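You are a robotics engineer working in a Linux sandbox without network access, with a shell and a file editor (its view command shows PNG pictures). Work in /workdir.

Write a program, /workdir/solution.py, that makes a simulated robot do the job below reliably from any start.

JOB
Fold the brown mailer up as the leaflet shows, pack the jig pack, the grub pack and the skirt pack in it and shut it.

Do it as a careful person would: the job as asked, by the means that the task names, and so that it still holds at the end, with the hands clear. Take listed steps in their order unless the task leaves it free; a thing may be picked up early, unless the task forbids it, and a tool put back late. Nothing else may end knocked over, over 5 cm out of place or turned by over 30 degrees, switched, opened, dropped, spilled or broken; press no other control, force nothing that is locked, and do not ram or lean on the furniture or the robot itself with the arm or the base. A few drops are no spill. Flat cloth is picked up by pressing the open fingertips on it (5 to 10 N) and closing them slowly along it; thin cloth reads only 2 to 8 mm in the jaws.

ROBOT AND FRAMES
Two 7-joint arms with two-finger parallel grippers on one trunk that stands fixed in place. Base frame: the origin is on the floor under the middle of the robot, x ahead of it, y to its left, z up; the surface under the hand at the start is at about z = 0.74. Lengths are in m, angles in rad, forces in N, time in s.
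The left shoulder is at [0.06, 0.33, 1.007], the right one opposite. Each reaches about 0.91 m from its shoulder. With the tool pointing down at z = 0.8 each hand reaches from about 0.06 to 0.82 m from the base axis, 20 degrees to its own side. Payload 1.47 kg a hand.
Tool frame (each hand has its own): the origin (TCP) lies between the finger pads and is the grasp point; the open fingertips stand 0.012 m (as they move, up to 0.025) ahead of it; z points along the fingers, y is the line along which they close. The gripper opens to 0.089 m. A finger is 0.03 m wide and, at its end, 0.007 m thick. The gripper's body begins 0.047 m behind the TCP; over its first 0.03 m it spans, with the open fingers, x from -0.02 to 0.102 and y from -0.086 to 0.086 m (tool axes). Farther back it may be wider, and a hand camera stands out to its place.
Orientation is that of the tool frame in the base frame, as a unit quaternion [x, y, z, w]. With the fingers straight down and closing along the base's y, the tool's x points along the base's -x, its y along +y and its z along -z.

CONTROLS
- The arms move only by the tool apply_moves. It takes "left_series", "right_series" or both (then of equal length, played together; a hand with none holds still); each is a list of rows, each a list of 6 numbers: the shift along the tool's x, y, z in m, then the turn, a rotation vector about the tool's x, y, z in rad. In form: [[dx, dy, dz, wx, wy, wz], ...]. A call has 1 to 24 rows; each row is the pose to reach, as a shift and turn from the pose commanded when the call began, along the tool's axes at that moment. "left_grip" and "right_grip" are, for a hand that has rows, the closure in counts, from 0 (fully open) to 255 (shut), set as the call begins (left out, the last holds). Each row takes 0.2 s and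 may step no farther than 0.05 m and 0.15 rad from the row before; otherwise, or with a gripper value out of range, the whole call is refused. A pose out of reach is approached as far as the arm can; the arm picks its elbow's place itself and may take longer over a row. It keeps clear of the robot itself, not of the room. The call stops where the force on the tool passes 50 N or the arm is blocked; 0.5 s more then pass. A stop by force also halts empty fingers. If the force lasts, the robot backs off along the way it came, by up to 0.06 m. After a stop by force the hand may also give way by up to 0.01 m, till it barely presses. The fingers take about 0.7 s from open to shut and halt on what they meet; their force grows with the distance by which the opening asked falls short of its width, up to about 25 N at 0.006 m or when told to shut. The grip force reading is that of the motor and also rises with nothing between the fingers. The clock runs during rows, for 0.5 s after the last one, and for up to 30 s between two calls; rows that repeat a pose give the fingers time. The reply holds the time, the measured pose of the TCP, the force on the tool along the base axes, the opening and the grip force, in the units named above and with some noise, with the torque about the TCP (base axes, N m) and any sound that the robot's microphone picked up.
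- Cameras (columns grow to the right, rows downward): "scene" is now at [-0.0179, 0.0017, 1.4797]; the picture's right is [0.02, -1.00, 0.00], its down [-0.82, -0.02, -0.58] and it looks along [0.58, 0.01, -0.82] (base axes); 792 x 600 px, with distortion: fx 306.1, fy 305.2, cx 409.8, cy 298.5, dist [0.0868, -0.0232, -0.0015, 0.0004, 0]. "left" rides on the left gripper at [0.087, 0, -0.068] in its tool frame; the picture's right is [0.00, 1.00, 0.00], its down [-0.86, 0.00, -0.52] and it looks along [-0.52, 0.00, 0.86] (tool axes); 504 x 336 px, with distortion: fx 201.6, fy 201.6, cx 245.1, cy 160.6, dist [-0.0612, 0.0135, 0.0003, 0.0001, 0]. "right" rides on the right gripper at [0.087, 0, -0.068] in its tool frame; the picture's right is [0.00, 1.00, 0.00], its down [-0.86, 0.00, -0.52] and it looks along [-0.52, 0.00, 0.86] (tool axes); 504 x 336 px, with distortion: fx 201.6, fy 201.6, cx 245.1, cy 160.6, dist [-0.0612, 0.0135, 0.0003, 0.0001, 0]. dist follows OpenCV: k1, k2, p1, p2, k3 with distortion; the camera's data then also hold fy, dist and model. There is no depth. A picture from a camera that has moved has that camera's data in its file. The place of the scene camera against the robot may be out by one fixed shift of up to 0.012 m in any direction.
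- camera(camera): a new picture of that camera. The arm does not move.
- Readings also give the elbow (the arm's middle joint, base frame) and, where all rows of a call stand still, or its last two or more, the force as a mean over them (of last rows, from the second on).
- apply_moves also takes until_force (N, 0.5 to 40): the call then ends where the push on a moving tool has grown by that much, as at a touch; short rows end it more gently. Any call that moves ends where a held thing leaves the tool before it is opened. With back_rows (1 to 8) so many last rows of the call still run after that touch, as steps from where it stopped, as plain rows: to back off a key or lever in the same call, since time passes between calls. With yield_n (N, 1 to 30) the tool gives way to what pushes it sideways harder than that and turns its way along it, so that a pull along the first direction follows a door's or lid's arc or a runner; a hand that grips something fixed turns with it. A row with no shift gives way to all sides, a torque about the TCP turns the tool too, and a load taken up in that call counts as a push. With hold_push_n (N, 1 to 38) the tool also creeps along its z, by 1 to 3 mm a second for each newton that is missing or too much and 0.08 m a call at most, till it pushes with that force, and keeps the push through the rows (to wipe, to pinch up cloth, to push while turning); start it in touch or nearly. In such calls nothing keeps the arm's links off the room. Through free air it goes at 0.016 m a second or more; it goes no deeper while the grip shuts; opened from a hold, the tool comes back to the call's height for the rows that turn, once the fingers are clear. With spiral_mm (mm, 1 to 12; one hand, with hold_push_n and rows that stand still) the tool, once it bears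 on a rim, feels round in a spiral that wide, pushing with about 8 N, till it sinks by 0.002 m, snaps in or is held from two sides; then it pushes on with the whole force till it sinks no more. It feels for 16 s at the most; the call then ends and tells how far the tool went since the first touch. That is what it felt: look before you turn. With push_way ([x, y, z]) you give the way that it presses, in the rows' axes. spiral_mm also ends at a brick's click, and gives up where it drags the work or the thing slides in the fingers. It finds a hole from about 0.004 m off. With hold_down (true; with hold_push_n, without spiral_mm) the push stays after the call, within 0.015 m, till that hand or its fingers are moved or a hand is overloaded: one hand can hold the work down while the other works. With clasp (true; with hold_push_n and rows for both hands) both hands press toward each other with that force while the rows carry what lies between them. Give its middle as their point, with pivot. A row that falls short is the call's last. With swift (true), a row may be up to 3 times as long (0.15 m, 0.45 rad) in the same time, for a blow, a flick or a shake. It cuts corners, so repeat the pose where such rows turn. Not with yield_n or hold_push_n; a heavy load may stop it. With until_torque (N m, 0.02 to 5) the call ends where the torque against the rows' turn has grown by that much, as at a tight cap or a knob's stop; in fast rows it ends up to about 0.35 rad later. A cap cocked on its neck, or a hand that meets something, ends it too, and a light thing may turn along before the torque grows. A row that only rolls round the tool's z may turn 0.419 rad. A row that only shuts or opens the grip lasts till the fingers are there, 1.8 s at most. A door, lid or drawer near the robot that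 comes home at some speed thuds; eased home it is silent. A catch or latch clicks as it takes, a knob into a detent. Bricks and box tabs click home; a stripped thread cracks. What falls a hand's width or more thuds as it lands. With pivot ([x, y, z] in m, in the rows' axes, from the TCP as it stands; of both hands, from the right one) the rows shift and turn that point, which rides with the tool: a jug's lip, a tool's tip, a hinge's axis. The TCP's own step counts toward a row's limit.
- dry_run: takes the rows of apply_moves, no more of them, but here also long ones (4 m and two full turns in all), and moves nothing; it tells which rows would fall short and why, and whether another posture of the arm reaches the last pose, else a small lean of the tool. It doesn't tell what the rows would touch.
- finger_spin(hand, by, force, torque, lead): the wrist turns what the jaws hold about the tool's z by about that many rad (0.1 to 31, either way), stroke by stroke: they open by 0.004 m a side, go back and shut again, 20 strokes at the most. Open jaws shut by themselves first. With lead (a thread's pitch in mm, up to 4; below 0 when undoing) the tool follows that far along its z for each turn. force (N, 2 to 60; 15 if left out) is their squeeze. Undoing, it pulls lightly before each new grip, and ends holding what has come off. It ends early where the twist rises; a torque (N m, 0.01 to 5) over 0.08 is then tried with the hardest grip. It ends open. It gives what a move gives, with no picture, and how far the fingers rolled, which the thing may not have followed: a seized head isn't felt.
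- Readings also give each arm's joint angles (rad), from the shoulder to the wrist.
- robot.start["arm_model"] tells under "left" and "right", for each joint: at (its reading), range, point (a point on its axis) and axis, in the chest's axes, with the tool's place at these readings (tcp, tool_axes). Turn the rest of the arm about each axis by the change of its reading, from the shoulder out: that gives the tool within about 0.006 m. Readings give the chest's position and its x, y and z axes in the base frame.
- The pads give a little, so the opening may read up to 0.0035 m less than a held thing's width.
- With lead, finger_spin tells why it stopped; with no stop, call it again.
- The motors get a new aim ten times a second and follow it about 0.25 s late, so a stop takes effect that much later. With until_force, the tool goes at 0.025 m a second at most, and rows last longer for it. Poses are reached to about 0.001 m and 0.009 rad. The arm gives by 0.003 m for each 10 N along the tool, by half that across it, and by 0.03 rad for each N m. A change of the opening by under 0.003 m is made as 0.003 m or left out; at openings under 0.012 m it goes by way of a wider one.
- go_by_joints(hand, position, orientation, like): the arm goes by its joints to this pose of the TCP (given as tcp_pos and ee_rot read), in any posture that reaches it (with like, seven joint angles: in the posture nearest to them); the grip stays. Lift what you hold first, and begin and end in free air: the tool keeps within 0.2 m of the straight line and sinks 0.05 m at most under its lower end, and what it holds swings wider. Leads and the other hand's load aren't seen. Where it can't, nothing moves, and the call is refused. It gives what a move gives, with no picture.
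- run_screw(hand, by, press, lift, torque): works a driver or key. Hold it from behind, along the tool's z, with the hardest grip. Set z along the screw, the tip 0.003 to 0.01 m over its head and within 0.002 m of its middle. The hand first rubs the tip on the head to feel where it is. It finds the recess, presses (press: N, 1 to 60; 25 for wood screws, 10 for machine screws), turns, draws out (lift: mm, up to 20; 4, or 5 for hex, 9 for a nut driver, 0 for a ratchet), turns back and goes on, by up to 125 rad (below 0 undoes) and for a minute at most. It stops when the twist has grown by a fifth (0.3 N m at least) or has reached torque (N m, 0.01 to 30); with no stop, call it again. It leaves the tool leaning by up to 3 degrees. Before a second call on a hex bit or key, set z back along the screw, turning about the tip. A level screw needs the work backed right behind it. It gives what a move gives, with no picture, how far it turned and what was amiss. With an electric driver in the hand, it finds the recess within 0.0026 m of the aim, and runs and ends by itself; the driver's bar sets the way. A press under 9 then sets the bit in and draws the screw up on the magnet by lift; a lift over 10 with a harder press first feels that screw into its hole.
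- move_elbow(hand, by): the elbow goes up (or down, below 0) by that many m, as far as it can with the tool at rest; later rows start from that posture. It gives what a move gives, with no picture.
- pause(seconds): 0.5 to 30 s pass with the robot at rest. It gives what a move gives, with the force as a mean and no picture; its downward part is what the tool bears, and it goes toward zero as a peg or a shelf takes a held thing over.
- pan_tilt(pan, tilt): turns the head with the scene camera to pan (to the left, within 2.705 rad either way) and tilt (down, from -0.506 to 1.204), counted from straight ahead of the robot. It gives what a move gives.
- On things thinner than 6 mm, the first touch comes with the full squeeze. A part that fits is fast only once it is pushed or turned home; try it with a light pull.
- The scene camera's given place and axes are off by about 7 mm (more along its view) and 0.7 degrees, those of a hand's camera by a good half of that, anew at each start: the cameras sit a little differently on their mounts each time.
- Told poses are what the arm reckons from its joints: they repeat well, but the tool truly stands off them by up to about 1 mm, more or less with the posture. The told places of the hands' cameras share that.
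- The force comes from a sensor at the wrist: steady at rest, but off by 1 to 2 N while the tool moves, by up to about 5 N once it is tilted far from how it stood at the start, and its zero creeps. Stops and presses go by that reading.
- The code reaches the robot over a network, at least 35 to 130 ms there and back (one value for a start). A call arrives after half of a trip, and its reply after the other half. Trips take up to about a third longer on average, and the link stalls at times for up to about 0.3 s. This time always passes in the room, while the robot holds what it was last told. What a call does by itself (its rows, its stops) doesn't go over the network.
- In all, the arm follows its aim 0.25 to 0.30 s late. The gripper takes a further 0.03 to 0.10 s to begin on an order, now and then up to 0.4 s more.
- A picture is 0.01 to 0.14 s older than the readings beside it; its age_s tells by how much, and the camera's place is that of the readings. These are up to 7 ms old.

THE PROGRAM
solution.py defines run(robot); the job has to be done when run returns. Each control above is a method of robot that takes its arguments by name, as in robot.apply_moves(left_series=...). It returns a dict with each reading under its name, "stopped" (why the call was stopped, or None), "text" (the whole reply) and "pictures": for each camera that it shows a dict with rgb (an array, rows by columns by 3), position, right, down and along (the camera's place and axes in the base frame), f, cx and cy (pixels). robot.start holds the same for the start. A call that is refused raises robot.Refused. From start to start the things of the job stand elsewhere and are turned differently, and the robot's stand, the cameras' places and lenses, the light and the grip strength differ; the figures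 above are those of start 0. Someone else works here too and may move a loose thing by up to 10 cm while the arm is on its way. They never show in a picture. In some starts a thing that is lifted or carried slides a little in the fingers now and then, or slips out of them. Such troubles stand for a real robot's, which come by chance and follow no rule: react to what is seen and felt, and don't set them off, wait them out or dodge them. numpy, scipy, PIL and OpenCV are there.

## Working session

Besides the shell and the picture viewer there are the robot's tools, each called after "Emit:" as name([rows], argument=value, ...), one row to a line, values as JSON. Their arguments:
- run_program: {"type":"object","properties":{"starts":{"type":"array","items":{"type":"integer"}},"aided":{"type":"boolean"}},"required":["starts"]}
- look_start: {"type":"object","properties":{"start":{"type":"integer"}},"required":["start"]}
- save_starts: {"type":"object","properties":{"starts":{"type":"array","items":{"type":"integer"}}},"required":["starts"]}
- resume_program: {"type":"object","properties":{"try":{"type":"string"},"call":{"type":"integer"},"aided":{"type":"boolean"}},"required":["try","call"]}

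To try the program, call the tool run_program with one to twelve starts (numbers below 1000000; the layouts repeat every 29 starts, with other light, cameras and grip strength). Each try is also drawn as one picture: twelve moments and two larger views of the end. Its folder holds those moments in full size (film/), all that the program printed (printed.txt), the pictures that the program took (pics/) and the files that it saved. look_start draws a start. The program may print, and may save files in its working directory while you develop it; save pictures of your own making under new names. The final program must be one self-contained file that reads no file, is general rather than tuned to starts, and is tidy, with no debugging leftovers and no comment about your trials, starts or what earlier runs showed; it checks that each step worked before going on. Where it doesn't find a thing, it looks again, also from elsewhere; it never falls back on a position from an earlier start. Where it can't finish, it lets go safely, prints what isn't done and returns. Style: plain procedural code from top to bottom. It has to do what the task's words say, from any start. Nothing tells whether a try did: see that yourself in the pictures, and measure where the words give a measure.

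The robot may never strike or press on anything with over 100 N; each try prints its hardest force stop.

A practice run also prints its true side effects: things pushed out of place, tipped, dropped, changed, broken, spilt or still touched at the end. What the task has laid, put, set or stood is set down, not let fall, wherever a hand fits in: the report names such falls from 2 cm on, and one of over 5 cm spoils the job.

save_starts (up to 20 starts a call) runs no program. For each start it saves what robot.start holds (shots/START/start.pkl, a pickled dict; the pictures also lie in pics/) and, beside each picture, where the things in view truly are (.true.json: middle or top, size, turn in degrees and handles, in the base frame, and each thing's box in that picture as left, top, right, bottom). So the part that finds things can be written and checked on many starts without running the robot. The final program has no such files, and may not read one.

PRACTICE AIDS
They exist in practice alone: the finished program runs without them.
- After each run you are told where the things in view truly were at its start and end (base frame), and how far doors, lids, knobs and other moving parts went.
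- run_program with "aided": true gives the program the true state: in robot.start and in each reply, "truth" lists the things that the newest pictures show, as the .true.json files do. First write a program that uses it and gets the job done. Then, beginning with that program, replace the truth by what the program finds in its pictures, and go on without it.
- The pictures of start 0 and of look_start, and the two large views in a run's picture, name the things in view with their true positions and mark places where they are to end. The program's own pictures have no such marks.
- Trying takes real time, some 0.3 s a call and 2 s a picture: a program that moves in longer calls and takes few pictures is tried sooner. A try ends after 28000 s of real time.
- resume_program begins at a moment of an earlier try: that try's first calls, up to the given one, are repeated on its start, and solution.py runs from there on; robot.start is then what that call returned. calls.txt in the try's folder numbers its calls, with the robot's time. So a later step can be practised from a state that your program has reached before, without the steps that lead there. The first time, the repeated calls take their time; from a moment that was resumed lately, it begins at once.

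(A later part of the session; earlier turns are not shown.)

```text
truly, parts that move: brown mailer right wall top turns from 90 (shut) to 0 (open) degrees: 0 at the start, -0.2 to 98.9 on the way, 80.8 at the end; brown mailer right outer wall turns from 90 (shut) to 0 (open) degrees: 0 at the start, -2 to 90.3 on the way, 89.7 at the end; brown mailer right inner wall turns from 90 (shut) to 0 (open) degrees: 0 at the start, -0.1 to 110.6 on the way, 98.5 at the end; brown mailer right front ear turns from 90 (shut) to 0 (open) degrees: -0 at the start, -16.7 to 163.9 on the way, 89.6 at the end; brown mailer right back ear turns from 90 (shut) to 0 (open) degrees: 0 at the start, -6.8 to 155.3 on the way, 89.6 at the end; brown mailer front wall turns from 90 (shut) to 0 (open) degrees: 0 at the start, 0 to 142.6 on the way, 90.1 at the end; brown mailer back wall turns from 90 (shut) to 0 (open) degrees: -0 at the start, -0.2 to 139.2 on the way, 90.2 at the end; brown mailer right lid wing turns from 90 (shut) to 0 (open) degrees: 0 at the start, 0 to 1.3 on the way, 1 at the end
Trying again to pack the jig pack: no pack is between the fingers
Trying again to pack the jig pack: the fingers did not get round the jig pack
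Trying again to pack the grub pack: no pack is between the fingers
Trying again to pack the skirt pack: no pack is between the fingers
Trying again to pack the skirt pack: the fingers did not get round the skirt pack
Stopped, as right hand out of reach, approached as far as the arm can: row 3 (row 3: the arm is stretched; short by 0.04 m and 0.0 rad). Not done: packing, shutting the lid.
The hands could not be taken clear: right hand out of reach, approached as far as the arm can: row 1 (row 1: the arm is stretched; short by 0.029 m and 0.0 rad)

start 73: the program ran to its end; ended at 948 s after 655 calls; force stops 0; side effects: none; picture: runs/065_start73/film.png
truly, at the start (base frame, m): brown mailer middle [0.461, 0.234, 0.741], turned -61.0 degrees; jig pack middle [0.556, -0.248, 0.76], turned 79.0 degrees; brown mailer inside top [0.464, 0.236, 0.743], turned -61.0 degrees; grub pack middle [0.477, -0.237, 0.76], turned 82.0 degrees; skirt pack middle [0.398, -0.226, 0.76], turned 85.0 degrees; order board middle [0.477, -0.237, 0.746], turned 82.0 degrees; brown mailer front wall middle [0.371, 0.184, 0.741], turned to 0.0 degrees (shut 90.0, open 0.0); brown mailer right front ear middle [0.438, 0.067, 0.741], turned to -0.0 degrees (shut 90.0, open 0.0); brown mailer right outer wall middle [0.531, 0.108, 0.741], turned to 0.0 degrees (shut 90.0, open 0.0); brown mailer right wall top middle [0.551, 0.073, 0.741], turned to 0.0 degrees (shut 90.0, open 0.0); brown mailer back wall middle [0.551, 0.284, 0.741], turned to -0.0 degrees (shut 90.0, open 0.0); brown mailer left front ear middle [0.306, 0.303, 0.741], turned to -0.0 degrees (shut 90.0, open 0.0); brown mailer right back ear middle [0.615, 0.166, 0.741], turned to 0.0 degrees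 (shut 90.0, open 0.0); brown mailer left outer wall middle [0.39, 0.361, 0.741], turned to 0.0 degrees (shut 90.0, open 0.0); brown mailer right inner wall middle [0.57, 0.038, 0.741], turned to 0.0 degrees (shut 90.0, open 0.0); brown mailer left wall top middle [0.371, 0.396, 0.741], turned to 0.0 degrees (shut 90.0, open 0.0)
truly, at the end (base frame, m): brown mailer right wall top middle [0.47, 0.046, 0.815], turned to 83.5 degrees (shut 90.0, open 0.0); brown mailer left wall top middle [0.478, 0.256, 0.815], turned to 84.0 degrees (shut 90.0, open 0.0); brown mailer right lid wing middle [0.472, 0.054, 0.784], turned to 89.2 degrees (shut 90.0, open 0.0); brown mailer right outer wall middle [0.47, 0.043, 0.778], turned to 89.7 degrees (shut 90.0, open 0.0); brown mailer right inner wall middle [0.471, 0.05, 0.779], turned to 95.9 degrees (shut 90.0, open 0.0); brown mailer left lid wing middle [0.478, 0.249, 0.784], turned to 89.2 degrees (shut 90.0, open 0.0); brown mailer left outer wall middle [0.478, 0.26, 0.778], turned to 89.7 degrees (shut 90.0, open 0.0); brown mailer left inner wall middle [0.477, 0.253, 0.779], turned to 95.4 degrees (shut 90.0, open 0.0); brown mailer lid middle [0.474, 0.151, 0.812], turned to 91.5 degrees (shut 90.0, open 0.0); brown mailer back wall middle [0.54, 0.149, 0.778], turned to 91.0 degrees (shut 90.0, open 0.0); brown mailer front wall middle [0.407, 0.154, 0.778], turned to 89.5 degrees (shut 90.0, open 0.0); order board middle [0.477, -0.237, 0.746], turned 82.0 degrees; blue t-shirt middle [0.653, 0.687, 0.77], its own corners (two of the hem, then the upper outer ends) [[0.688, 0.8, 0.743], [0.596, 0.692, 0.742], [0.611, 0.679, 0.754], [0.728, 0.726, 0.741]], the middle of its top edge [0.625, 0.625, 0.745], 19%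 lying open
truly, parts that move: brown mailer front wall turns from 90 (shut) to 0 (open) degrees: 0 at the start, 0 to 143.3 on the way, 89.5 at the end; brown mailer right front ear turns from 90 (shut) to 0 (open) degrees: -0 at the start, -18.4 to 163.9 on the way, 89.6 at the end; brown mailer right outer wall turns from 90 (shut) to 0 (open) degrees: 0 at the start, -2.2 to 90.3 on the way, 89.7 at the end; brown mailer right wall top turns from 90 (shut) to 0 (open) degrees: 0 at the start, -0.5 to 98.6 on the way, 83.5 at the end; brown mailer back wall turns from 90 (shut) to 0 (open) degrees: -0 at the start, -0 to 139.5 on the way, 91 at the end; brown mailer left front ear turns from 90 (shut) to 0 (open) degrees: -0 at the start, -18.4 to 160.9 on the way, 89.6 at the end; brown mailer right back ear turns from 90 (shut) to 0 (open) degrees: 0 at the start, -7.2 to 155 on the way, 89.6 at the end; brown mailer left outer wall turns from 90 (shut) to 0 (open) degrees: 0 at the start, 0 to 90 on the way, 89.7 at the end
Trying again to pack the grub pack: no pack is between the fingers
Trying again to pack the grub pack: the fingers did not get round the grub pack
Trying again to pack the skirt pack: no pack is between the fingers
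The mailer is folded, packed and shut.

start 74: the program ran to its end; ended at 862 s after 558 calls; force stops 0; side effects: none; picture: runs/065_start74/film.png
truly, at the start (base frame, m): brown mailer middle [0.526, 0.17, 0.741], turned -90.0 degrees; jig pack middle [0.481, -0.319, 0.76], turned -35.0 degrees; brown mailer inside top [0.53, 0.17, 0.743], turned -90.0 degrees; grub pack middle [0.523, -0.251, 0.76], turned -32.0 degrees; skirt pack middle [0.566, -0.183, 0.76], turned -29.0 degrees; brown mailer front wall middle [0.423, 0.17, 0.741], turned to 0.0 degrees (shut 90.0, open 0.0); brown mailer left front ear middle [0.424, 0.305, 0.741], turned to -0.0 degrees (shut 90.0, open 0.0); brown mailer right front ear middle [0.424, 0.035, 0.741], turned to -0.0 degrees (shut 90.0, open 0.0); order board middle [0.523, -0.251, 0.746], turned -32.0 degrees; brown mailer left outer wall middle [0.526, 0.315, 0.741], turned to 0.0 degrees (shut 90.0, open 0.0); brown mailer right outer wall middle [0.526, 0.025, 0.741], turned to 0.0 degrees (shut 90.0, open 0.0); brown mailer back wall middle [0.629, 0.17, 0.741], turned to -0.0 degrees (shut 90.0, open 0.0); brown mailer left wall top middle [0.526, 0.355, 0.741], turned to 0.0 degrees (shut 90.0, open 0.0); brown mailer right inner wall middle [0.526, -0.054, 0.741], turned to 0.0 degrees (shut 90.0, open 0.0); brown mailer right wall top middle [0.526, -0.015, 0.741], turned to 0.0 degrees (shut 90.0, open 0.0); brown mailer left back ear middle [0.628, 0.305, 0.741], turned to 0.0 degrees (shut 90.0, open 0.0)
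truly, at the end (base frame, m): brown mailer right wall top middle [0.472, 0.048, 0.815], turned to 84.3 degrees (shut 90.0, open 0.0); brown mailer left wall top middle [0.48, 0.258, 0.815], turned to 84.0 degrees (shut 90.0, open 0.0); brown mailer right lid wing middle [0.473, 0.056, 0.784], turned to 89.2 degrees (shut 90.0, open 0.0); brown mailer right outer wall middle [0.472, 0.045, 0.778], turned to 89.7 degrees (shut 90.0, open 0.0); brown mailer right inner wall middle [0.472, 0.052, 0.779], turned to 95.1 degrees (shut 90.0, open 0.0); brown mailer left lid wing middle [0.48, 0.25, 0.784], turned to 89.2 degrees (shut 90.0, open 0.0); brown mailer left outer wall middle [0.48, 0.262, 0.778], turned to 89.7 degrees (shut 90.0, open 0.0); brown mailer left inner wall middle [0.48, 0.254, 0.779], turned to 95.4 degrees (shut 90.0, open 0.0); brown mailer lid middle [0.476, 0.153, 0.812], turned to 91.5 degrees (shut 90.0, open 0.0); brown mailer back wall middle [0.542, 0.151, 0.778], turned to 91.0 degrees (shut 90.0, open 0.0); brown mailer front wall middle [0.409, 0.156, 0.778], turned to 89.5 degrees (shut 90.0, open 0.0); order board middle [0.523, -0.251, 0.746], turned -32.0 degrees
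truly, parts that move: brown mailer front wall turns from 90 (shut) to 0 (open) degrees: 0 at the start, 0 to 143 on the way, 89.5 at the end; brown mailer left front ear turns from 90 (shut) to 0 (open) degrees: -0 at the start, -17.7 to 162.8 on the way, 89.6 at the end; brown mailer right front ear turns from 90 (shut) to 0 (open) degrees: -0 at the start, -17.7 to 163 on the way, 89.6 at the end; brown mailer left outer wall turns from 90 (shut) to 0 (open) degrees: 0 at the start, 0 to 90 on the way, 89.7 at the end; brown mailer right outer wall turns from 90 (shut) to 0 (open) degrees: 0 at the start, 0 to 90.3 on the way, 89.7 at the end; brown mailer back wall turns from 90 (shut) to 0 (open) degrees: -0 at the start, -0 to 137.1 on the way, 91 at the end; brown mailer left wall top turns from 90 (shut) to 0 (open) degrees: 0 at the start, 0 to 98.1 on the way, 84 at the end; brown mailer right inner wall turns from 90 (shut) to 0 (open) degrees: 0 at the start, 0 to 109 on the way, 95.1 at the end
The mailer is folded, packed and shut.

start 75: the program ran to its end; ended at 873 s after 550 calls; force stops 0; side effects: none; picture: runs/065_start75/film.png
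truly, at the start (base frame, m): brown mailer middle [0.54, 0.187, 0.741], turned -99.0 degrees; jig pack middle [0.516, -0.271, 0.76], turned -60.0 degrees; brown mailer inside top [0.544, 0.186, 0.743], turned -99.0 degrees; grub pack middle [0.583, -0.227, 0.76], turned -57.0 degrees; skirt pack middle [0.651, -0.184, 0.76], turned -54.0 degrees; brown mailer front wall middle [0.439, 0.203, 0.741], turned to 0.0 degrees (shut 90.0, open 0.0); brown mailer right front ear middle [0.418, 0.07, 0.741], turned to -0.0 degrees (shut 90.0, open 0.0); brown mailer right outer wall middle [0.517, 0.044, 0.741], turned to 0.0 degrees (shut 90.0, open 0.0); brown mailer left front ear middle [0.461, 0.337, 0.741], turned to -0.0 degrees (shut 90.0, open 0.0); brown mailer back wall middle [0.642, 0.171, 0.741], turned to -0.0 degrees (shut 90.0, open 0.0); brown mailer left outer wall middle [0.563, 0.33, 0.741], turned to 0.0 degrees (shut 90.0, open 0.0); brown mailer right wall top middle [0.51, 0.005, 0.741], turned to 0.0 degrees (shut 90.0, open 0.0); brown mailer right back ear middle [0.619, 0.037, 0.741], turned to 0.0 degrees (shut 90.0, open 0.0); brown mailer left wall top middle [0.57, 0.369, 0.741], turned to 0.0 degrees (shut 90.0, open 0.0); brown mailer right inner wall middle [0.504, -0.034, 0.741], turned to 0.0 degrees (shut 90.0, open 0.0); order board middle [0.583, -0.227, 0.746], turned -57.0 degrees
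truly, at the end (base frame, m): brown mailer right wall top middle [0.47, 0.045, 0.815], turned to 83.8 degrees (shut 90.0, open 0.0); brown mailer left wall top middle [0.475, 0.255, 0.815], turned to 84.0 degrees (shut 90.0, open 0.0); brown mailer right lid wing middle [0.47, 0.053, 0.784], turned to 89.2 degrees (shut 90.0, open 0.0); brown mailer right outer wall middle [0.469, 0.042, 0.778], turned to 89.7 degrees (shut 90.0, open 0.0); brown mailer right inner wall middle [0.47, 0.049, 0.779], turned to 95.6 degrees (shut 90.0, open 0.0); brown mailer left lid wing middle [0.475, 0.248, 0.784], turned to 89.2 degrees (shut 90.0, open 0.0); brown mailer left outer wall middle [0.475, 0.259, 0.778], turned to 89.7 degrees (shut 90.0, open 0.0); brown mailer left inner wall middle [0.475, 0.252, 0.779], turned to 95.4 degrees (shut 90.0, open 0.0); brown mailer lid middle [0.472, 0.15, 0.812], turned to 91.4 degrees (shut 90.0, open 0.0); brown mailer back wall middle [0.538, 0.149, 0.778], turned to 91.0 degrees (shut 90.0, open 0.0); brown mailer front wall middle [0.405, 0.152, 0.778], turned to 89.5 degrees (shut 90.0, open 0.0); order board middle [0.583, -0.227, 0.746], turned -57.0 degrees
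truly, parts that move: brown mailer front wall turns from 90 (shut) to 0 (open) degrees: 0 at the start, 0 to 142.2 on the way, 89.5 at the end; brown mailer right front ear turns from 90 (shut) to 0 (open) degrees: -0 at the start, -14.7 to 163.5 on the way, 89.6 at the end; brown mailer right outer wall turns from 90 (shut) to 0 (open) degrees: 0 at the start, -2.3 to 90.3 on the way, 89.7 at the end; brown mailer left front ear turns from 90 (shut) to 0 (open) degrees: -0 at the start, -14.7 to 162.9 on the way, 89.6 at the end; brown mailer back wall turns from 90 (shut) to 0 (open) degrees: -0 at the start, -0 to 142.3 on the way, 91 at the end; brown mailer left outer wall turns from 90 (shut) to 0 (open) degrees: 0 at the start, 0 to 90 on the way, 89.7 at the end; brown mailer right wall top turns from 90 (shut) to 0 (open) degrees: 0 at the start, -0.4 to 97.9 on the way, 83.8 at the end; brown mailer right back ear turns from 90 (shut) to 0 (open) degrees: 0 at the start, -13.1 to 155.5 on the way, 89.6 at the end
The mailer is folded, packed and shut.

start 76: the program ran to its end; ended at 850 s after 561 calls; force stops 0; side effects: none; picture: runs/065_start76/film.png
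truly, at the start (base frame, m): brown mailer middle [0.481, 0.194, 0.741], turned -116.0 degrees; jig pack middle [0.479, -0.32, 0.76], turned 18.0 degrees; brown mailer inside top [0.485, 0.192, 0.743], turned -116.0 degrees; grub pack middle [0.45, -0.246, 0.76], turned 21.0 degrees; skirt pack middle [0.42, -0.172, 0.76], turned 25.0 degrees; order board middle [0.45, -0.246, 0.746], turned 21.0 degrees; brown mailer right outer wall middle [0.417, 0.064, 0.741], turned to 0.0 degrees (shut 90.0, open 0.0); brown mailer right wall top middle [0.399, 0.028, 0.741], turned to 0.0 degrees (shut 90.0, open 0.0); brown mailer right back ear middle [0.513, 0.028, 0.741], turned to 0.0 degrees (shut 90.0, open 0.0); brown mailer right front ear middle [0.33, 0.118, 0.741], turned to -0.0 degrees (shut 90.0, open 0.0); brown mailer back wall middle [0.574, 0.148, 0.741], turned to -0.0 degrees (shut 90.0, open 0.0); brown mailer front wall middle [0.389, 0.239, 0.741], turned to 0.0 degrees (shut 90.0, open 0.0); brown mailer right inner wall middle [0.382, -0.007, 0.741], turned to 0.0 degrees (shut 90.0, open 0.0); brown mailer right lid wing middle [0.61, -0.008, 0.741], turned to 0.0 degrees (shut 90.0, open 0.0); brown mailer lid middle [0.664, 0.104, 0.741], turned to 0.0 degrees (shut 90.0, open 0.0); brown mailer left outer wall middle [0.545, 0.324, 0.741], turned to 0.0 degrees (shut 90.0, open 0.0)
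truly, at the end (base frame, m): brown mailer right wall top middle [0.476, 0.049, 0.815], turned to 84.7 degrees (shut 90.0, open 0.0); brown mailer left wall top middle [0.483, 0.259, 0.815], turned to 84.4 degrees (shut 90.0, open 0.0); brown mailer right lid wing middle [0.476, 0.057, 0.785], turned to 89.2 degrees (shut 90.0, open 0.0); brown mailer right outer wall middle [0.475, 0.046, 0.778], turned to 89.7 degrees (shut 90.0, open 0.0); brown mailer right inner wall middle [0.476, 0.053, 0.779], turned to 94.7 degrees (shut 90.0, open 0.0); brown mailer left lid wing middle [0.483, 0.252, 0.785], turned to 89.2 degrees (shut 90.0, open 0.0); brown mailer left outer wall middle [0.483, 0.263, 0.778], turned to 89.7 degrees (shut 90.0, open 0.0); brown mailer left inner wall middle [0.483, 0.256, 0.779], turned to 95.0 degrees (shut 90.0, open 0.0); brown mailer lid middle [0.48, 0.154, 0.812], turned to 90.9 degrees (shut 90.0, open 0.0); brown mailer back wall middle [0.545, 0.152, 0.778], turned to 91.0 degrees (shut 90.0, open 0.0); brown mailer front wall middle [0.413, 0.157, 0.778], turned to 89.5 degrees (shut 90.0, open 0.0); order board middle [0.45, -0.246, 0.746], turned 21.0 degrees
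truly, parts that move: brown mailer right outer wall turns from 90 (shut) to 0 (open) degrees: 0 at the start, -1.6 to 90.3 on the way, 89.7 at the end; brown mailer right wall top turns from 90 (shut) to 0 (open) degrees: 0 at the start, -0.2 to 98.7 on the way, 84.7 at the end; brown mailer right back ear turns from 90 (shut) to 0 (open) degrees: 0 at the start, -19.3 to 158.2 on the way, 89.6 at the end; brown mailer right front ear turns from 90 (shut) to 0 (open) degrees: -0 at the start, -14.9 to 163 on the way, 89.6 at the end; brown mailer back wall turns from 90 (shut) to 0 (open) degrees: -0 at the start, -0 to 144.8 on the way, 91 at the end; brown mailer front wall turns from 90 (shut) to 0 (open) degrees: 0 at the start, 0 to 142.3 on the way, 89.5 at the end; brown mailer right inner wall turns from 90 (shut) to 0 (open) degrees: 0 at the start, 0 to 109.1 on the way, 94.7 at the end; brown mailer right lid wing turns from 90 (shut) to 0 (open) degrees: 0 at the start, -0.3 to 94.7 on the way, 89.2 at the end
The mailer is folded, packed and shut.

start 77: the program ran to its end; ended at 832 s after 560 calls; force stops 0; side effects: none; picture: runs/065_start77/film.png
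truly, at the start (base frame, m): brown mailer middle [0.508, 0.182, 0.741], turned -121.0 degrees; jig pack middle [0.578, -0.329, 0.76], turned 3.0 degrees; brown mailer inside top [0.511, 0.18, 0.743], turned -121.0 degrees; grub pack middle [0.569, -0.25, 0.76], turned 6.0 degrees; skirt pack middle [0.56, -0.17, 0.76], turned 10.0 degrees; order board middle [0.569, -0.25, 0.746], turned 6.0 degrees; brown mailer front wall middle [0.42, 0.236, 0.741], turned to 0.0 degrees (shut 90.0, open 0.0); brown mailer right front ear middle [0.351, 0.12, 0.741], turned to -0.0 degrees (shut 90.0, open 0.0); brown mailer right outer wall middle [0.433, 0.058, 0.741], turned to 0.0 degrees (shut 90.0, open 0.0); brown mailer right wall top middle [0.412, 0.024, 0.741], turned to 0.0 degrees (shut 90.0, open 0.0); brown mailer back wall middle [0.596, 0.129, 0.741], turned to -0.0 degrees (shut 90.0, open 0.0); brown mailer right back ear middle [0.525, 0.014, 0.741], turned to 0.0 degrees (shut 90.0, open 0.0); brown mailer right inner wall middle [0.392, -0.009, 0.741], turned to 0.0 degrees (shut 90.0, open 0.0); brown mailer left front ear middle [0.491, 0.35, 0.741], turned to -0.0 degrees (shut 90.0, open 0.0); brown mailer left outer wall middle [0.583, 0.306, 0.741], turned to 0.0 degrees (shut 90.0, open 0.0); brown mailer left back ear middle [0.665, 0.245, 0.741], turned to 0.0 degrees (shut 90.0, open 0.0)
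truly, at the end (base frame, m): brown mailer right wall top middle [0.473, 0.046, 0.815], turned to 82.4 degrees (shut 90.0, open 0.0); brown mailer left wall top middle [0.483, 0.256, 0.815], turned to 84.3 degrees (shut 90.0, open 0.0); brown mailer right lid wing middle [0.474, 0.053, 0.785], turned to 89.2 degrees (shut 90.0, open 0.0); brown mailer right outer wall middle [0.473, 0.042, 0.778], turned to 89.7 degrees (shut 90.0, open 0.0); brown mailer right inner wall middle [0.473, 0.049, 0.779], turned to 97.0 degrees (shut 90.0, open 0.0); brown mailer left lid wing middle [0.483, 0.248, 0.785], turned to 89.2 degrees (shut 90.0, open 0.0); brown mailer left outer wall middle [0.483, 0.259, 0.778], turned to 89.7 degrees (shut 90.0, open 0.0); brown mailer left inner wall middle [0.483, 0.252, 0.779], turned to 95.1 degrees (shut 90.0, open 0.0); brown mailer lid middle [0.478, 0.151, 0.812], turned to 90.9 degrees (shut 90.0, open 0.0); brown mailer back wall middle [0.544, 0.148, 0.778], turned to 91.0 degrees (shut 90.0, open 0.0); brown mailer tuck flap middle [0.419, 0.153, 0.778], turned to 98.5 degrees (shut 90.0, open 0.0); brown mailer front wall middle [0.411, 0.154, 0.778], turned to 89.4 degrees (shut 90.0, open 0.0); order board middle [0.569, -0.25, 0.746], turned 6.0 degrees
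truly, parts that move: brown mailer front wall turns from 90 (shut) to 0 (open) degrees: 0 at the start, 0 to 144.1 on the way, 89.4 at the end; brown mailer right front ear turns from 90 (shut) to 0 (open) degrees: -0 at the start, -20.6 to 162.9 on the way, 89.6 at the end; brown mailer right outer wall turns from 90 (shut) to 0 (open) degrees: 0 at the start, -2.2 to 90.3 on the way, 89.7 at the end; brown mailer right wall top turns from 90 (shut) to 0 (open) degrees: 0 at the start, -0.3 to 98.8 on the way, 82.4 at the end; brown mailer back wall turns from 90 (shut) to 0 (open) degrees: -0 at the start, -0 to 141.9 on the way, 91 at the end; brown mailer right back ear turns from 90 (shut) to 0 (open) degrees: 0 at the start, -12.3 to 154 on the way, 89.6 at the end; brown mailer right inner wall turns from 90 (shut) to 0 (open) degrees: 0 at the start, -0.1 to 110.6 on the way, 97 at the end; brown mailer left front ear turns from 90 (shut) to 0 (open) degrees: -0 at the start, -20.6 to 161.4 on the way, 89.6 at the end
The mailer is folded, packed and shut.

start 78: the program ran to its end; ended at 920 s after 608 calls; force stops 0; side effects: none; picture: runs/065_start78/film.png
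truly, at the start (base frame, m): brown mailer middle [0.542, 0.263, 0.741], turned -78.0 degrees; jig pack middle [0.542, -0.303, 0.76], turned -47.0 degrees; brown mailer inside top [0.546, 0.264, 0.743], turned -78.0 degrees; grub pack middle [0.597, -0.245, 0.76], turned -44.0 degrees; skirt pack middle [0.652, -0.187, 0.76], turned -41.0 degrees; brown mailer right front ear middle [0.47, 0.11, 0.741], turned to -0.0 degrees (shut 90.0, open 0.0); order board middle [0.597, -0.245, 0.746], turned -44.0 degrees; brown mailer front wall middle [0.441, 0.242, 0.741], turned to 0.0 degrees (shut 90.0, open 0.0); brown mailer right outer wall middle [0.572, 0.121, 0.741], turned to 0.0 degrees (shut 90.0, open 0.0); brown mailer right wall top middle [0.58, 0.082, 0.741], turned to 0.0 degrees (shut 90.0, open 0.0); brown mailer right inner wall middle [0.588, 0.044, 0.741], turned to 0.0 degrees (shut 90.0, open 0.0); brown mailer left front ear middle [0.414, 0.374, 0.741], turned to -0.0 degrees (shut 90.0, open 0.0)
truly, at the end (base frame, m): brown mailer right wall top middle [0.47, 0.045, 0.815], turned to 84.8 degrees (shut 90.0, open 0.0); brown mailer left wall top middle [0.476, 0.255, 0.815], turned to 84.8 degrees (shut 90.0, open 0.0); brown mailer right lid wing middle [0.471, 0.053, 0.785], turned to 89.2 degrees (shut 90.0, open 0.0); brown mailer right outer wall middle [0.47, 0.041, 0.778], turned to 89.6 degrees (shut 90.0, open 0.0); brown mailer right inner wall middle [0.47, 0.049, 0.779], turned to 94.6 degrees (shut 90.0, open 0.0); brown mailer left lid wing middle [0.477, 0.247, 0.785], turned to 89.2 degrees (shut 90.0, open 0.0); brown mailer left outer wall middle [0.476, 0.258, 0.778], turned to 89.6 degrees (shut 90.0, open 0.0);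 brown mailer left inner wall middle [0.476, 0.251, 0.779], turned to 94.6 degrees (shut 90.0, open 0.0); brown mailer lid middle [0.473, 0.15, 0.812], turned to 90.9 degrees (shut 90.0, open 0.0); brown mailer back wall middle [0.539, 0.148, 0.778], turned to 91.0 degrees (shut 90.0, open 0.0); brown mailer front wall middle [0.406, 0.152, 0.778], turned to 89.5 degrees (shut 90.0, open 0.0); order board middle [0.597, -0.245, 0.746], turned -44.0 degrees
truly, parts that move: brown mailer right front ear turns from 90 (shut) to 0 (open) degrees: -0 at the start, -17.3 to 163.4 on the way, 89.6 at the end; brown mailer front wall turns from 90 (shut) to 0 (open) degrees: 0 at the start, 0 to 142.9 on the way, 89.5 at the end; brown mailer right outer wall turns from 90 (shut) to 0 (open) degrees: 0 at the start, -2.3 to 90.3 on the way, 89.6 at the end; brown mailer right wall top turns from 90 (shut) to 0 (open) degrees: 0 at the start, -0.4 to 99.1 on the way, 84.8 at the end; brown mailer right inner wall turns from 90 (shut) to 0 (open) degrees: 0 at the start, -0.2 to 109.5 on the way, 94.6 at the end; brown mailer left front ear turns from 90 (shut) to 0 (open) degrees: -0 at the start, -17.3 to 162.6 on the way, 89.6 at the end; brown mailer left outer wall turns from 90 (shut) to 0 (open) degrees: 0 at the start, 0 to 90.3 on the way, 89.6 at the end; brown mailer left wall top turns from 90 (shut) to 0 (open) degrees: 0 at the start, 0 to 98.7 on the way, 84.8 at the end
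Trying again to pack the jig pack: no pack is between the fingers
The mailer is folded, packed and shut.

start 79: the program ran to its end; ended at 933 s after 603 calls; force stops 0; side effects: none; picture: runs/065_start79/film.png
truly, at the start (base frame, m): brown mailer middle [0.526, 0.12, 0.741], turned -90.0 degrees; jig pack middle [0.599, -0.208, 0.76], turned 180.0 degrees; brown mailer inside top [0.53, 0.12, 0.743], turned -90.0 degrees; grub pack middle [0.603, -0.288, 0.76], turned -177.0 degrees; skirt pack middle [0.607, -0.368, 0.76], turned -174.0 degrees; brown mailer front wall middle [0.423, 0.12, 0.741], turned to 0.0 degrees (shut 90.0, open 0.0); order board middle [0.603, -0.288, 0.746], turned -177.0 degrees; brown mailer right front ear middle [0.424, -0.015, 0.741], turned to -0.0 degrees (shut 90.0, open 0.0); brown mailer right outer wall middle [0.526, -0.025, 0.741], turned to 0.0 degrees (shut 90.0, open 0.0); brown mailer left front ear middle [0.424, 0.255, 0.741], turned to -0.0 degrees (shut 90.0, open 0.0); brown mailer right wall top middle [0.526, -0.065, 0.741], turned to 0.0 degrees (shut 90.0, open 0.0); brown mailer back wall middle [0.629, 0.12, 0.741], turned to -0.0 degrees (shut 90.0, open 0.0); brown mailer right inner wall middle [0.526, -0.104, 0.741], turned to 0.0 degrees (shut 90.0, open 0.0); brown mailer left outer wall middle [0.526, 0.265, 0.741], turned to 0.0 degrees (shut 90.0, open 0.0); brown mailer right back ear middle [0.628, -0.015, 0.741], turned to 0.0 degrees (shut 90.0, open 0.0); brown mailer left wall top middle [0.526, 0.305, 0.741], turned to 0.0 degrees (shut 90.0, open 0.0)
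truly, at the end (base frame, m): brown mailer right wall top middle [0.471, 0.047, 0.815], turned to 83.8 degrees (shut 90.0, open 0.0); brown mailer left wall top middle [0.476, 0.258, 0.815], turned to 84.5 degrees (shut 90.0, open 0.0); brown mailer right lid wing middle [0.472, 0.055, 0.784], turned to 89.2 degrees (shut 90.0, open 0.0); brown mailer right outer wall middle [0.471, 0.044, 0.778], turned to 89.7 degrees (shut 90.0, open 0.0); brown mailer right inner wall middle [0.471, 0.051, 0.779], turned to 95.6 degrees (shut 90.0, open 0.0); brown mailer left lid wing middle [0.477, 0.25, 0.784], turned to 89.2 degrees (shut 90.0, open 0.0); brown mailer left outer wall middle [0.476, 0.261, 0.778], turned to 89.7 degrees (shut 90.0, open 0.0); brown mailer left inner wall middle [0.476, 0.254, 0.779], turned to 94.9 degrees (shut 90.0, open 0.0); brown mailer lid middle [0.474, 0.152, 0.812], turned to 91.5 degrees (shut 90.0, open 0.0); brown mailer back wall middle [0.539, 0.151, 0.778], turned to 91.0 degrees (shut 90.0, open 0.0); brown mailer tuck flap middle [0.416, 0.154, 0.776], turned to 99.0 degrees (shut 90.0, open 0.0); brown mailer front wall middle [0.407, 0.154, 0.778], turned to 89.5 degrees (shut 90.0, open 0.0); order board middle [0.603, -0.288, 0.746], turned -177.0 degrees
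truly, parts that move: brown mailer front wall turns from 90 (shut) to 0 (open) degrees: 0 at the start, 0 to 142.5 on the way, 89.5 at the end; brown mailer right front ear turns from 90 (shut) to 0 (open) degrees: -0 at the start, -16.3 to 163.5 on the way, 89.6 at the end; brown mailer right outer wall turns from 90 (shut) to 0 (open) degrees: 0 at the start, -2.3 to 90.3 on the way, 89.7 at the end; brown mailer left front ear turns from 90 (shut) to 0 (open) degrees: -0 at the start, -16.3 to 161.6 on the way, 89.6 at the end; brown mailer right wall top turns from 90 (shut) to 0 (open) degrees: 0 at the start, -0.4 to 98.8 on the way, 83.8 at the end; brown mailer back wall turns from 90 (shut) to 0 (open) degrees: -0 at the start, -0 to 140.6 on the way, 91 at the end; brown mailer right inner wall turns from 90 (shut) to 0 (open) degrees: 0 at the start, -0.2 to 109.4 on the way, 95.6 at the end; brown mailer left outer wall turns from 90 (shut) to 0 (open) degrees: 0 at the start, 0 to 90.3 on the way, 89.7 at the end
Trying again to pack the grub pack: the fingers did not get round the grub pack
The mailer is folded, packed and shut.

start 80: the program ran to its end; ended at 803 s after 540 calls; force stops 0; side effects: none; picture: runs/065_start80/film.png
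truly, at the start (base frame, m): brown mailer middle [0.509, 0.239, 0.741], turned -94.0 degrees; jig pack middle [0.585, -0.167, 0.76], turned -160.0 degrees; brown mailer inside top [0.513, 0.239, 0.743], turned -94.0 degrees; grub pack middle [0.616, -0.241, 0.76], turned -157.0 degrees; skirt pack middle [0.647, -0.314, 0.76], turned -154.0 degrees; brown mailer front wall middle [0.406, 0.246, 0.741], turned to 0.0 degrees (shut 90.0, open 0.0); brown mailer right front ear middle [0.399, 0.111, 0.741], turned to -0.0 degrees (shut 90.0, open 0.0); brown mailer right outer wall middle [0.5, 0.094, 0.741], turned to 0.0 degrees (shut 90.0, open 0.0); brown mailer right inner wall middle [0.495, 0.016, 0.741], turned to 0.0 degrees (shut 90.0, open 0.0); brown mailer right wall top middle [0.497, 0.055, 0.741], turned to 0.0 degrees (shut 90.0, open 0.0); order board middle [0.616, -0.241, 0.746], turned -157.0 degrees; brown mailer left front ear middle [0.416, 0.381, 0.741], turned to -0.0 degrees (shut 90.0, open 0.0); brown mailer back wall middle [0.612, 0.233, 0.741], turned to -0.0 degrees (shut 90.0, open 0.0); brown mailer right back ear middle [0.602, 0.098, 0.741], turned to 0.0 degrees (shut 90.0, open 0.0); brown mailer left outer wall middle [0.518, 0.384, 0.741], turned to 0.0 degrees (shut 90.0, open 0.0); brown mailer left wall top middle [0.521, 0.424, 0.741], turned to 0.0 degrees (shut 90.0, open 0.0)
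truly, at the end (base frame, m): brown mailer right wall top middle [0.478, 0.045, 0.815], turned to 84.3 degrees (shut 90.0, open 0.0); brown mailer left wall top middle [0.485, 0.255, 0.815], turned to 84.6 degrees (shut 90.0, open 0.0); brown mailer right lid wing middle [0.479, 0.052, 0.785], turned to 89.2 degrees (shut 90.0, open 0.0); brown mailer right outer wall middle [0.478, 0.041, 0.778], turned to 89.7 degrees (shut 90.0, open 0.0); brown mailer right inner wall middle [0.478, 0.048, 0.779], turned to 95.1 degrees (shut 90.0, open 0.0); brown mailer left lid wing middle [0.486, 0.247, 0.785], turned to 89.2 degrees (shut 90.0, open 0.0); brown mailer left outer wall middle [0.485, 0.258, 0.778], turned to 89.7 degrees (shut 90.0, open 0.0); brown mailer left inner wall middle [0.485, 0.251, 0.779], turned to 94.8 degrees (shut 90.0, open 0.0); brown mailer lid middle [0.482, 0.15, 0.812], turned to 90.9 degrees (shut 90.0, open 0.0); brown mailer back wall middle [0.547, 0.147, 0.778], turned to 91.0 degrees (shut 90.0, open 0.0); brown mailer front wall middle [0.415, 0.152, 0.778], turned to 89.5 degrees (shut 90.0, open 0.0); order board middle [0.616, -0.241, 0.746], turned -157.0 degrees
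truly, parts that move: brown mailer front wall turns from 90 (shut) to 0 (open) degrees: 0 at the start, 0 to 142.5 on the way, 89.5 at the end; brown mailer right front ear turns from 90 (shut) to 0 (open) degrees: -0 at the start, -16.3 to 162.3 on the way, 89.6 at the end; brown mailer right outer wall turns from 90 (shut) to 0 (open) degrees: 0 at the start, -2.2 to 90.3 on the way, 89.7 at the end; brown mailer right inner wall turns from 90 (shut) to 0 (open) degrees: 0 at the start, -0.5 to 109.9 on the way, 95.1 at the end; brown mailer right wall top turns from 90 (shut) to 0 (open) degrees: 0 at the start, -0.8 to 98.5 on the way, 84.3 at the end; brown mailer left front ear turns from 90 (shut) to 0 (open) degrees: -0 at the start, -16.3 to 161.7 on the way, 89.6 at the end; brown mailer back wall turns from 90 (shut) to 0 (open) degrees: -0 at the start, -0 to 139.3 on the way, 91 at the end; brown mailer right back ear turns from 90 (shut) to 0 (open) degrees: 0 at the start, -6.8 to 154.9 on the way, 89.6 at the end
The mailer is folded, packed and shut.

start 81: the program ran to its end; ended at 852 s after 572 calls; force stops 0; side effects: none; picture: runs/065_start81/film.png
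truly, at the start (base frame, m): brown mailer middle [0.499, 0.157, 0.741], turned -62.0 degrees; jig pack middle [0.512, -0.176, 0.76], turned -129.0 degrees; brown mailer inside top [0.503, 0.159, 0.743], turned -62.0 degrees; grub pack middle [0.577, -0.223, 0.76], turned -126.0 degrees; skirt pack middle [0.642, -0.269, 0.76], turned -123.0 degrees; brown mailer left front ear middle [0.345, 0.228, 0.741], turned to -0.0 degrees (shut 90.0, open 0.0); brown mailer front wall middle [0.409, 0.108, 0.741], turned to 0.0 degrees (shut 90.0, open 0.0); brown mailer left outer wall middle [0.43, 0.285, 0.741], turned to 0.0 degrees (shut 90.0, open 0.0); brown mailer left wall top middle [0.411, 0.32, 0.741], turned to 0.0 degrees (shut 90.0, open 0.0); brown mailer left inner wall middle [0.393, 0.354, 0.741], turned to 0.0 degrees (shut 90.0, open 0.0); brown mailer left back ear middle [0.525, 0.324, 0.741], turned to 0.0 degrees (shut 90.0, open 0.0); brown mailer back wall middle [0.59, 0.206, 0.741], turned to -0.0 degrees (shut 90.0, open 0.0); order board middle [0.577, -0.223, 0.746], turned -126.0 degrees; brown mailer right front ear middle [0.473, -0.01, 0.741], turned to -0.0 degrees (shut 90.0, open 0.0); brown mailer right outer wall middle [0.568, 0.029, 0.741], turned to 0.0 degrees (shut 90.0, open 0.0); brown mailer right back ear middle [0.653, 0.086, 0.741], turned to 0.0 degrees (shut 90.0, open 0.0)
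truly, at the end (base frame, m): brown mailer right wall top middle [0.465, 0.047, 0.815], turned to 83.4 degrees (shut 90.0, open 0.0); brown mailer left wall top middle [0.479, 0.257, 0.815], turned to 84.4 degrees (shut 90.0, open 0.0); brown mailer right lid wing middle [0.466, 0.055, 0.785], turned to 89.2 degrees (shut 90.0, open 0.0); brown mailer right outer wall middle [0.465, 0.044, 0.778], turned to 89.7 degrees (shut 90.0, open 0.0); brown mailer right inner wall middle [0.466, 0.051, 0.779], turned to 96.0 degrees (shut 90.0, open 0.0); brown mailer left lid wing middle [0.479, 0.249, 0.785], turned to 89.2 degrees (shut 90.0, open 0.0); brown mailer left outer wall middle [0.48, 0.26, 0.778], turned to 89.7 degrees (shut 90.0, open 0.0); brown mailer left inner wall middle [0.479, 0.253, 0.779], turned to 95.0 degrees (shut 90.0, open 0.0); brown mailer lid middle [0.473, 0.152, 0.812], turned to 90.9 degrees (shut 90.0, open 0.0); brown mailer back wall middle [0.538, 0.148, 0.778], turned to 91.0 degrees (shut 90.0, open 0.0); brown mailer front wall middle [0.406, 0.157, 0.778], turned to 89.5 degrees (shut 90.0, open 0.0); order board middle [0.577, -0.223, 0.746], turned -126.0 degrees
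truly, parts that move: brown mailer left front ear turns from 90 (shut) to 0 (open) degrees: -0 at the start, -17.4 to 161.2 on the way, 89.6 at the end; brown mailer front wall turns from 90 (shut) to 0 (open) degrees: 0 at the start, 0 to 142.9 on the way, 89.5 at the end; brown mailer left outer wall turns from 90 (shut) to 0 (open) degrees: 0 at the start, -0.1 to 90 on the way, 89.7 at the end; brown mailer left wall top turns from 90 (shut) to 0 (open) degrees: 0 at the start, 0 to 98 on the way, 84.4 at the end; brown mailer left inner wall turns from 90 (shut) to 0 (open) degrees: 0 at the start, 0 to 108.9 on the way, 95 at the end; brown mailer left back ear turns from 90 (shut) to 0 (open) degrees: 0 at the start, -13.5 to 156.6 on the way, 89.6 at the end; brown mailer back wall turns from 90 (shut) to 0 (open) degrees: -0 at the start, -0 to 142.4 on the way, 91 at the end; brown mailer right front ear turns from 90 (shut) to 0 (open) degrees: -0 at the start, -17.4 to 163.5 on the way, 89.6 at the end
Trying again to pack the jig pack: no pack is between the fingers
The mailer is folded, packed and shut.
```

```bash
cd /workdir/dev; cp /tmp/current_final.py ../solution.py; cd ../runs; for s in 79 78 81 72; do echo == $s; awk '/DONE fold the left side wall/{f=1} /DONE pack the skirt/&&!/NOT/{f=0} f' 065_start$s/log.txt | grep -v "fit \| seen \[.*\]  $\|unmoved\|ELBOW\|sink\|packs\|pack down" | sed 's/np.float64//; s/array//' | cut -c1-200 | head -48; done
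```

```text
== 79
550.2 #349 DONE fold the left side wall 
555.0 #352 pack seen (([ 0.6 , -0.21,  0.76]), (0.0)) 
564.1 #358 pack gripped 0.0461 [-0.28 -0.02  0.22] jig(0.599,-0.209,0.76,-180,0)
571.7 #361 pack over 0.0461 [ 1.1  0.1 -1. ] jig(-0.022,0.025,0.153,0,16)
602.4 #384 DONE pack the jig pack 
607.2 #387 pack seen (([ 0.6026, -0.2902,  0.76  ]), (2.38593767080937)) 
614.5 #392 pack gripped 0.0676 [-3.1  1.4  9.1] 
617.0 #394 draw clear [ 0.41 -0.06  0.09] [ 0. -1. -0.] gru(0.594,-0.26,0.76,180,0)
619.9 #395 pushed off [-0.19 -0.14 -0.11] elbowR[ 0.27 -0.33  1.22]
623.4 #399 pack seen (([ 0.5933, -0.261 ,  0.76  ]), (0.0)) 
623.4 #399 TROUBLE the fingers did not get round the grub pack 
632.7 #408 NOT DONE pack the grub pack 
637.3 #411 pack seen (([ 0.594 , -0.2618,  0.76  ]), (0.0)) 
647.0 #417 pack gripped 0.0461 [-0.25 -0.3   0.27] gru(0.595,-0.261,0.76,180,0)
654.2 #420 pack over 0.0461 [-0.2  0.   0. ] gru(-0.023,-0.026,0.149,-1,17)
694.4 #449 DONE pack the grub pack 
699.5 #452 pack seen (([ 0.606 , -0.3694,  0.76  ]), (5.440323505450043)) 
708.7 #458 pack gripped 0.0452 [-0.26 -0.18  0.03] ski(0.607,-0.368,0.76,-175,0)
715.8 #461 pack over 0.0452 [ 0.1  0.1 -0.4] ski(-0.024,0.001,0.152,0,0)
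== 78
548.8 #358 DONE fold the left side wall 
555.9 #361 pack seen (([ 0.5411, -0.3024,  0.76  ]), (133.09084022911114)) 
565.0 #367 pack gripped 0.046 [-0.1  0.4  1.5] 
569.5 #370 TROUBLE no pack is between the fingers jig(0.539,-0.3,0.76,-46,0)
583.7 #380 NOT DONE pack the jig pack 
590.4 #383 pack seen (([ 0.5389, -0.3004,  0.76  ]), (134.9999940086059)) 
599.6 #389 pack gripped 0.0464 [0.07 0.3  0.4 ] jig(0.539,-0.301,0.76,-45,0)
606.5 #392 pack over 0.046 [-0.2  0.  -0.3] jig(-0.021,0.026,0.154,-1,16)
635.7 #415 DONE pack the jig pack 
642.4 #418 pack seen (([ 0.5972, -0.2457,  0.76  ]), (136.00509699170593)) 
651.0 #424 pack gripped 0.046 [0.04 0.17 0.38] 
656.9 #427 pack over 0.046 [ 0.   0.7 -0.1] gru(-0.024,-0.024,0.153,0,16)
687.3 #450 DONE pack the grub pack 
694.0 #453 pack seen (([ 0.6533, -0.1878,  0.76  ]), (139.39871097192395)) 
703.2 #459 pack gripped 0.0451 [0.12 0.3  0.47] 
709.7 #462 pack over 0.0451 [0.1 0.2 0.1] ski(-0.024,0.0,0.152,0,0)
== 81
476.4 #313 DONE fold the left side wall 
481.5 #316 pack seen (([ 0.5113, -0.176 ,  0.76  ]), (49.89905743772806)) 
490.1 #322 pack gripped 0.0458 [-0.65  0.28  0.45] jig(0.511,-0.176,0.76,-130,0)
495.0 #325 TROUBLE no pack is between the fingers jig(0.513,-0.173,0.76,-131,0)
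508.9 #335 NOT DONE pack the jig pack 
513.8 #338 pack seen (([ 0.5129, -0.1731,  0.76  ]), (47.72628699223347)) 
523.0 #344 pack gripped 0.0458 [-0.63  0.31  0.37] jig(0.513,-0.173,0.76,-132,0)
529.3 #347 pack over 0.0458 [-0.4  0.1 -0.3] jig(-0.019,0.028,0.154,0,16)
563.7 #373 DONE pack the jig pack 
568.8 #376 pack seen (([ 0.5753, -0.2239,  0.76  ]), (53.13008876174046)) 
578.0 #382 pack gripped 0.0458 [-0.84  0.37  0.45] gru(0.576,-0.222,0.76,-126,0)
585.7 #385 pack over 0.0458 [-1.   0.2 -0.5] gru(-0.021,-0.025,0.155,0,16)
621.6 #414 DONE pack the grub pack 
626.9 #417 pack seen (([ 0.6406, -0.2705,  0.76  ]), (56.976123820226974)) 
635.8 #423 pack gripped 0.0455 [-1.   0.2  0.2] 
642.6 #426 pack over 0.0455 [-1.   0.1 -0.5] ski(-0.021,0.002,0.153,-1,0)
== 72
548.2 #347 DONE fold the left side wall 
558.8 #354 pack seen (([ 0.5063, -0.2749,  0.76  ]), (96.07247499859587)) 
568.4 #360 pack gripped 0.0459 [-0.23  0.33 -0.55] jig(0.506,-0.274,0.76,-84,0)
570.2 #361 INJECT ('adj',) jig(0.506,-0.275,0.9,-84,0)
578.1 #366 TROUBLE no pack is between the fingers jig(0.533,-0.273,0.76,-85,0)
592.8 #376 NOT DONE pack the jig pack 
598.9 #379 pack seen (([ 0.5335, -0.2735,  0.76  ]), (94.39870665747229)) 
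606.4 #384 pack gripped 0.068 [ 0.8 -0.6  6. ] 
608.9 #386 draw clear [ 0.09 -0.31 -0.03] [-1.  -0.1  0. ] 
611.8 #387 pushed off [-0.38  0.18 -0.72] 
615.1 #391 pack seen (([ 0.5343, -0.2739,  0.76  ]), (95.31456922233156)) 
638.9 #412 dragged [1.4 0.1 3.5] jig(0.496,-0.276,0.76,-81,0)
640.5 #413 TROUBLE the fingers did not get round the jig pack jig(0.495,-0.276,0.76,-80,0)
651.8 #422 NOT DONE pack the jig pack 
657.9 #425 pack seen (([ 0.4944, -0.277 ,  0.76  ]), (99.21103238088723)) 
667.0 #431 pack gripped 0.0459 [-0.17  0.27 -0.42] jig(0.494,-0.276,0.76,-81,0)
673.1 #434 pack over 0.0459 [ 0.3  0.4 -1.4] jig(-0.021,0.026,0.154,0,16)
703.8 #457 DONE pack the jig pack 
710.1 #460 pack seen (([ 0.5858, -0.2637,  0.76  ]), (99.46236335374925)) 
720.4 #466 pack gripped 0.0459 [-0.16  0.58 -0.21] 
725.5 #469 TROUBLE no pack is between the fingers gru(0.586,-0.245,0.76,-73,0)
740.3 #479 NOT DONE pack the grub pack 
746.7 #482 pack seen (([ 0.5863, -0.2458,  0.76  ]), (107.10272276204911)) 
756.2 #488 pack gripped 0.0459 [-0.26  0.85 -0.35] 
762.6 #491 pack over 0.0459 [-0.3  0.6 -0.9] gru(-0.022,-0.025,0.154,0,16)
800.0 #520 DONE pack the grub pack 
806.3 #523 pack seen (([ 0.6651, -0.25  ,  0.76  ]), (102.72436369455441)) 
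815.4 #529 pack gripped 0.0456 [ 0.04  0.58 -0.82] 
817.3 #530 INJECT ('tilt',) ski(0.665,-0.248,0.899,-77,0)
826.8 #535 TROUBLE no pack is between the fingers ski(0.719,-0.235,0.755,-79,18)
841.6 #545 NOT DONE pack the skirt pack 
847.9 #548 pack seen (([ 0.7201, -0.235 ,  0.76  ]), (101.30993899760077)) 
856.8 #554 pack gripped 0.04 [-0.17  0.66  0.26] ski(0.722,-0.235,0.754,-81,17)
859.8 #556 draw clear [-0.05  0.02  0.  ] [ 1.   0.2 -0. ] 
862.6 #557 pushed off [-0.02  0.32 -0.33] 
865.9 #561 pack seen (([ 0.723 , -0.2344,  0.76  ]), (98.84178293895745)) 
897.6 #588 dragged [-1.2  0.4  3.5] ski(0.753,-0.219,0.748,-80,0)
899.3 #589 TROUBLE the fingers did not get round the skirt pack 
   NOTE #592 right hand out of reach, approached as far as the arm can : row 3 (row 3: the arm is stretched; short by 0.04 m and 0.0 rad)
   NOTE #594 right hand out of reach, approached as far as the arm can : row 1 (row 1: the arm is stretched; short by 0.009 m and 0.0 rad)
   NOTE #595 right hand out of reach, approached as far as the arm can : row 1 (row 1: the arm is stretched; short by 0.029 m and 0.0 rad)
real 2090 s
```

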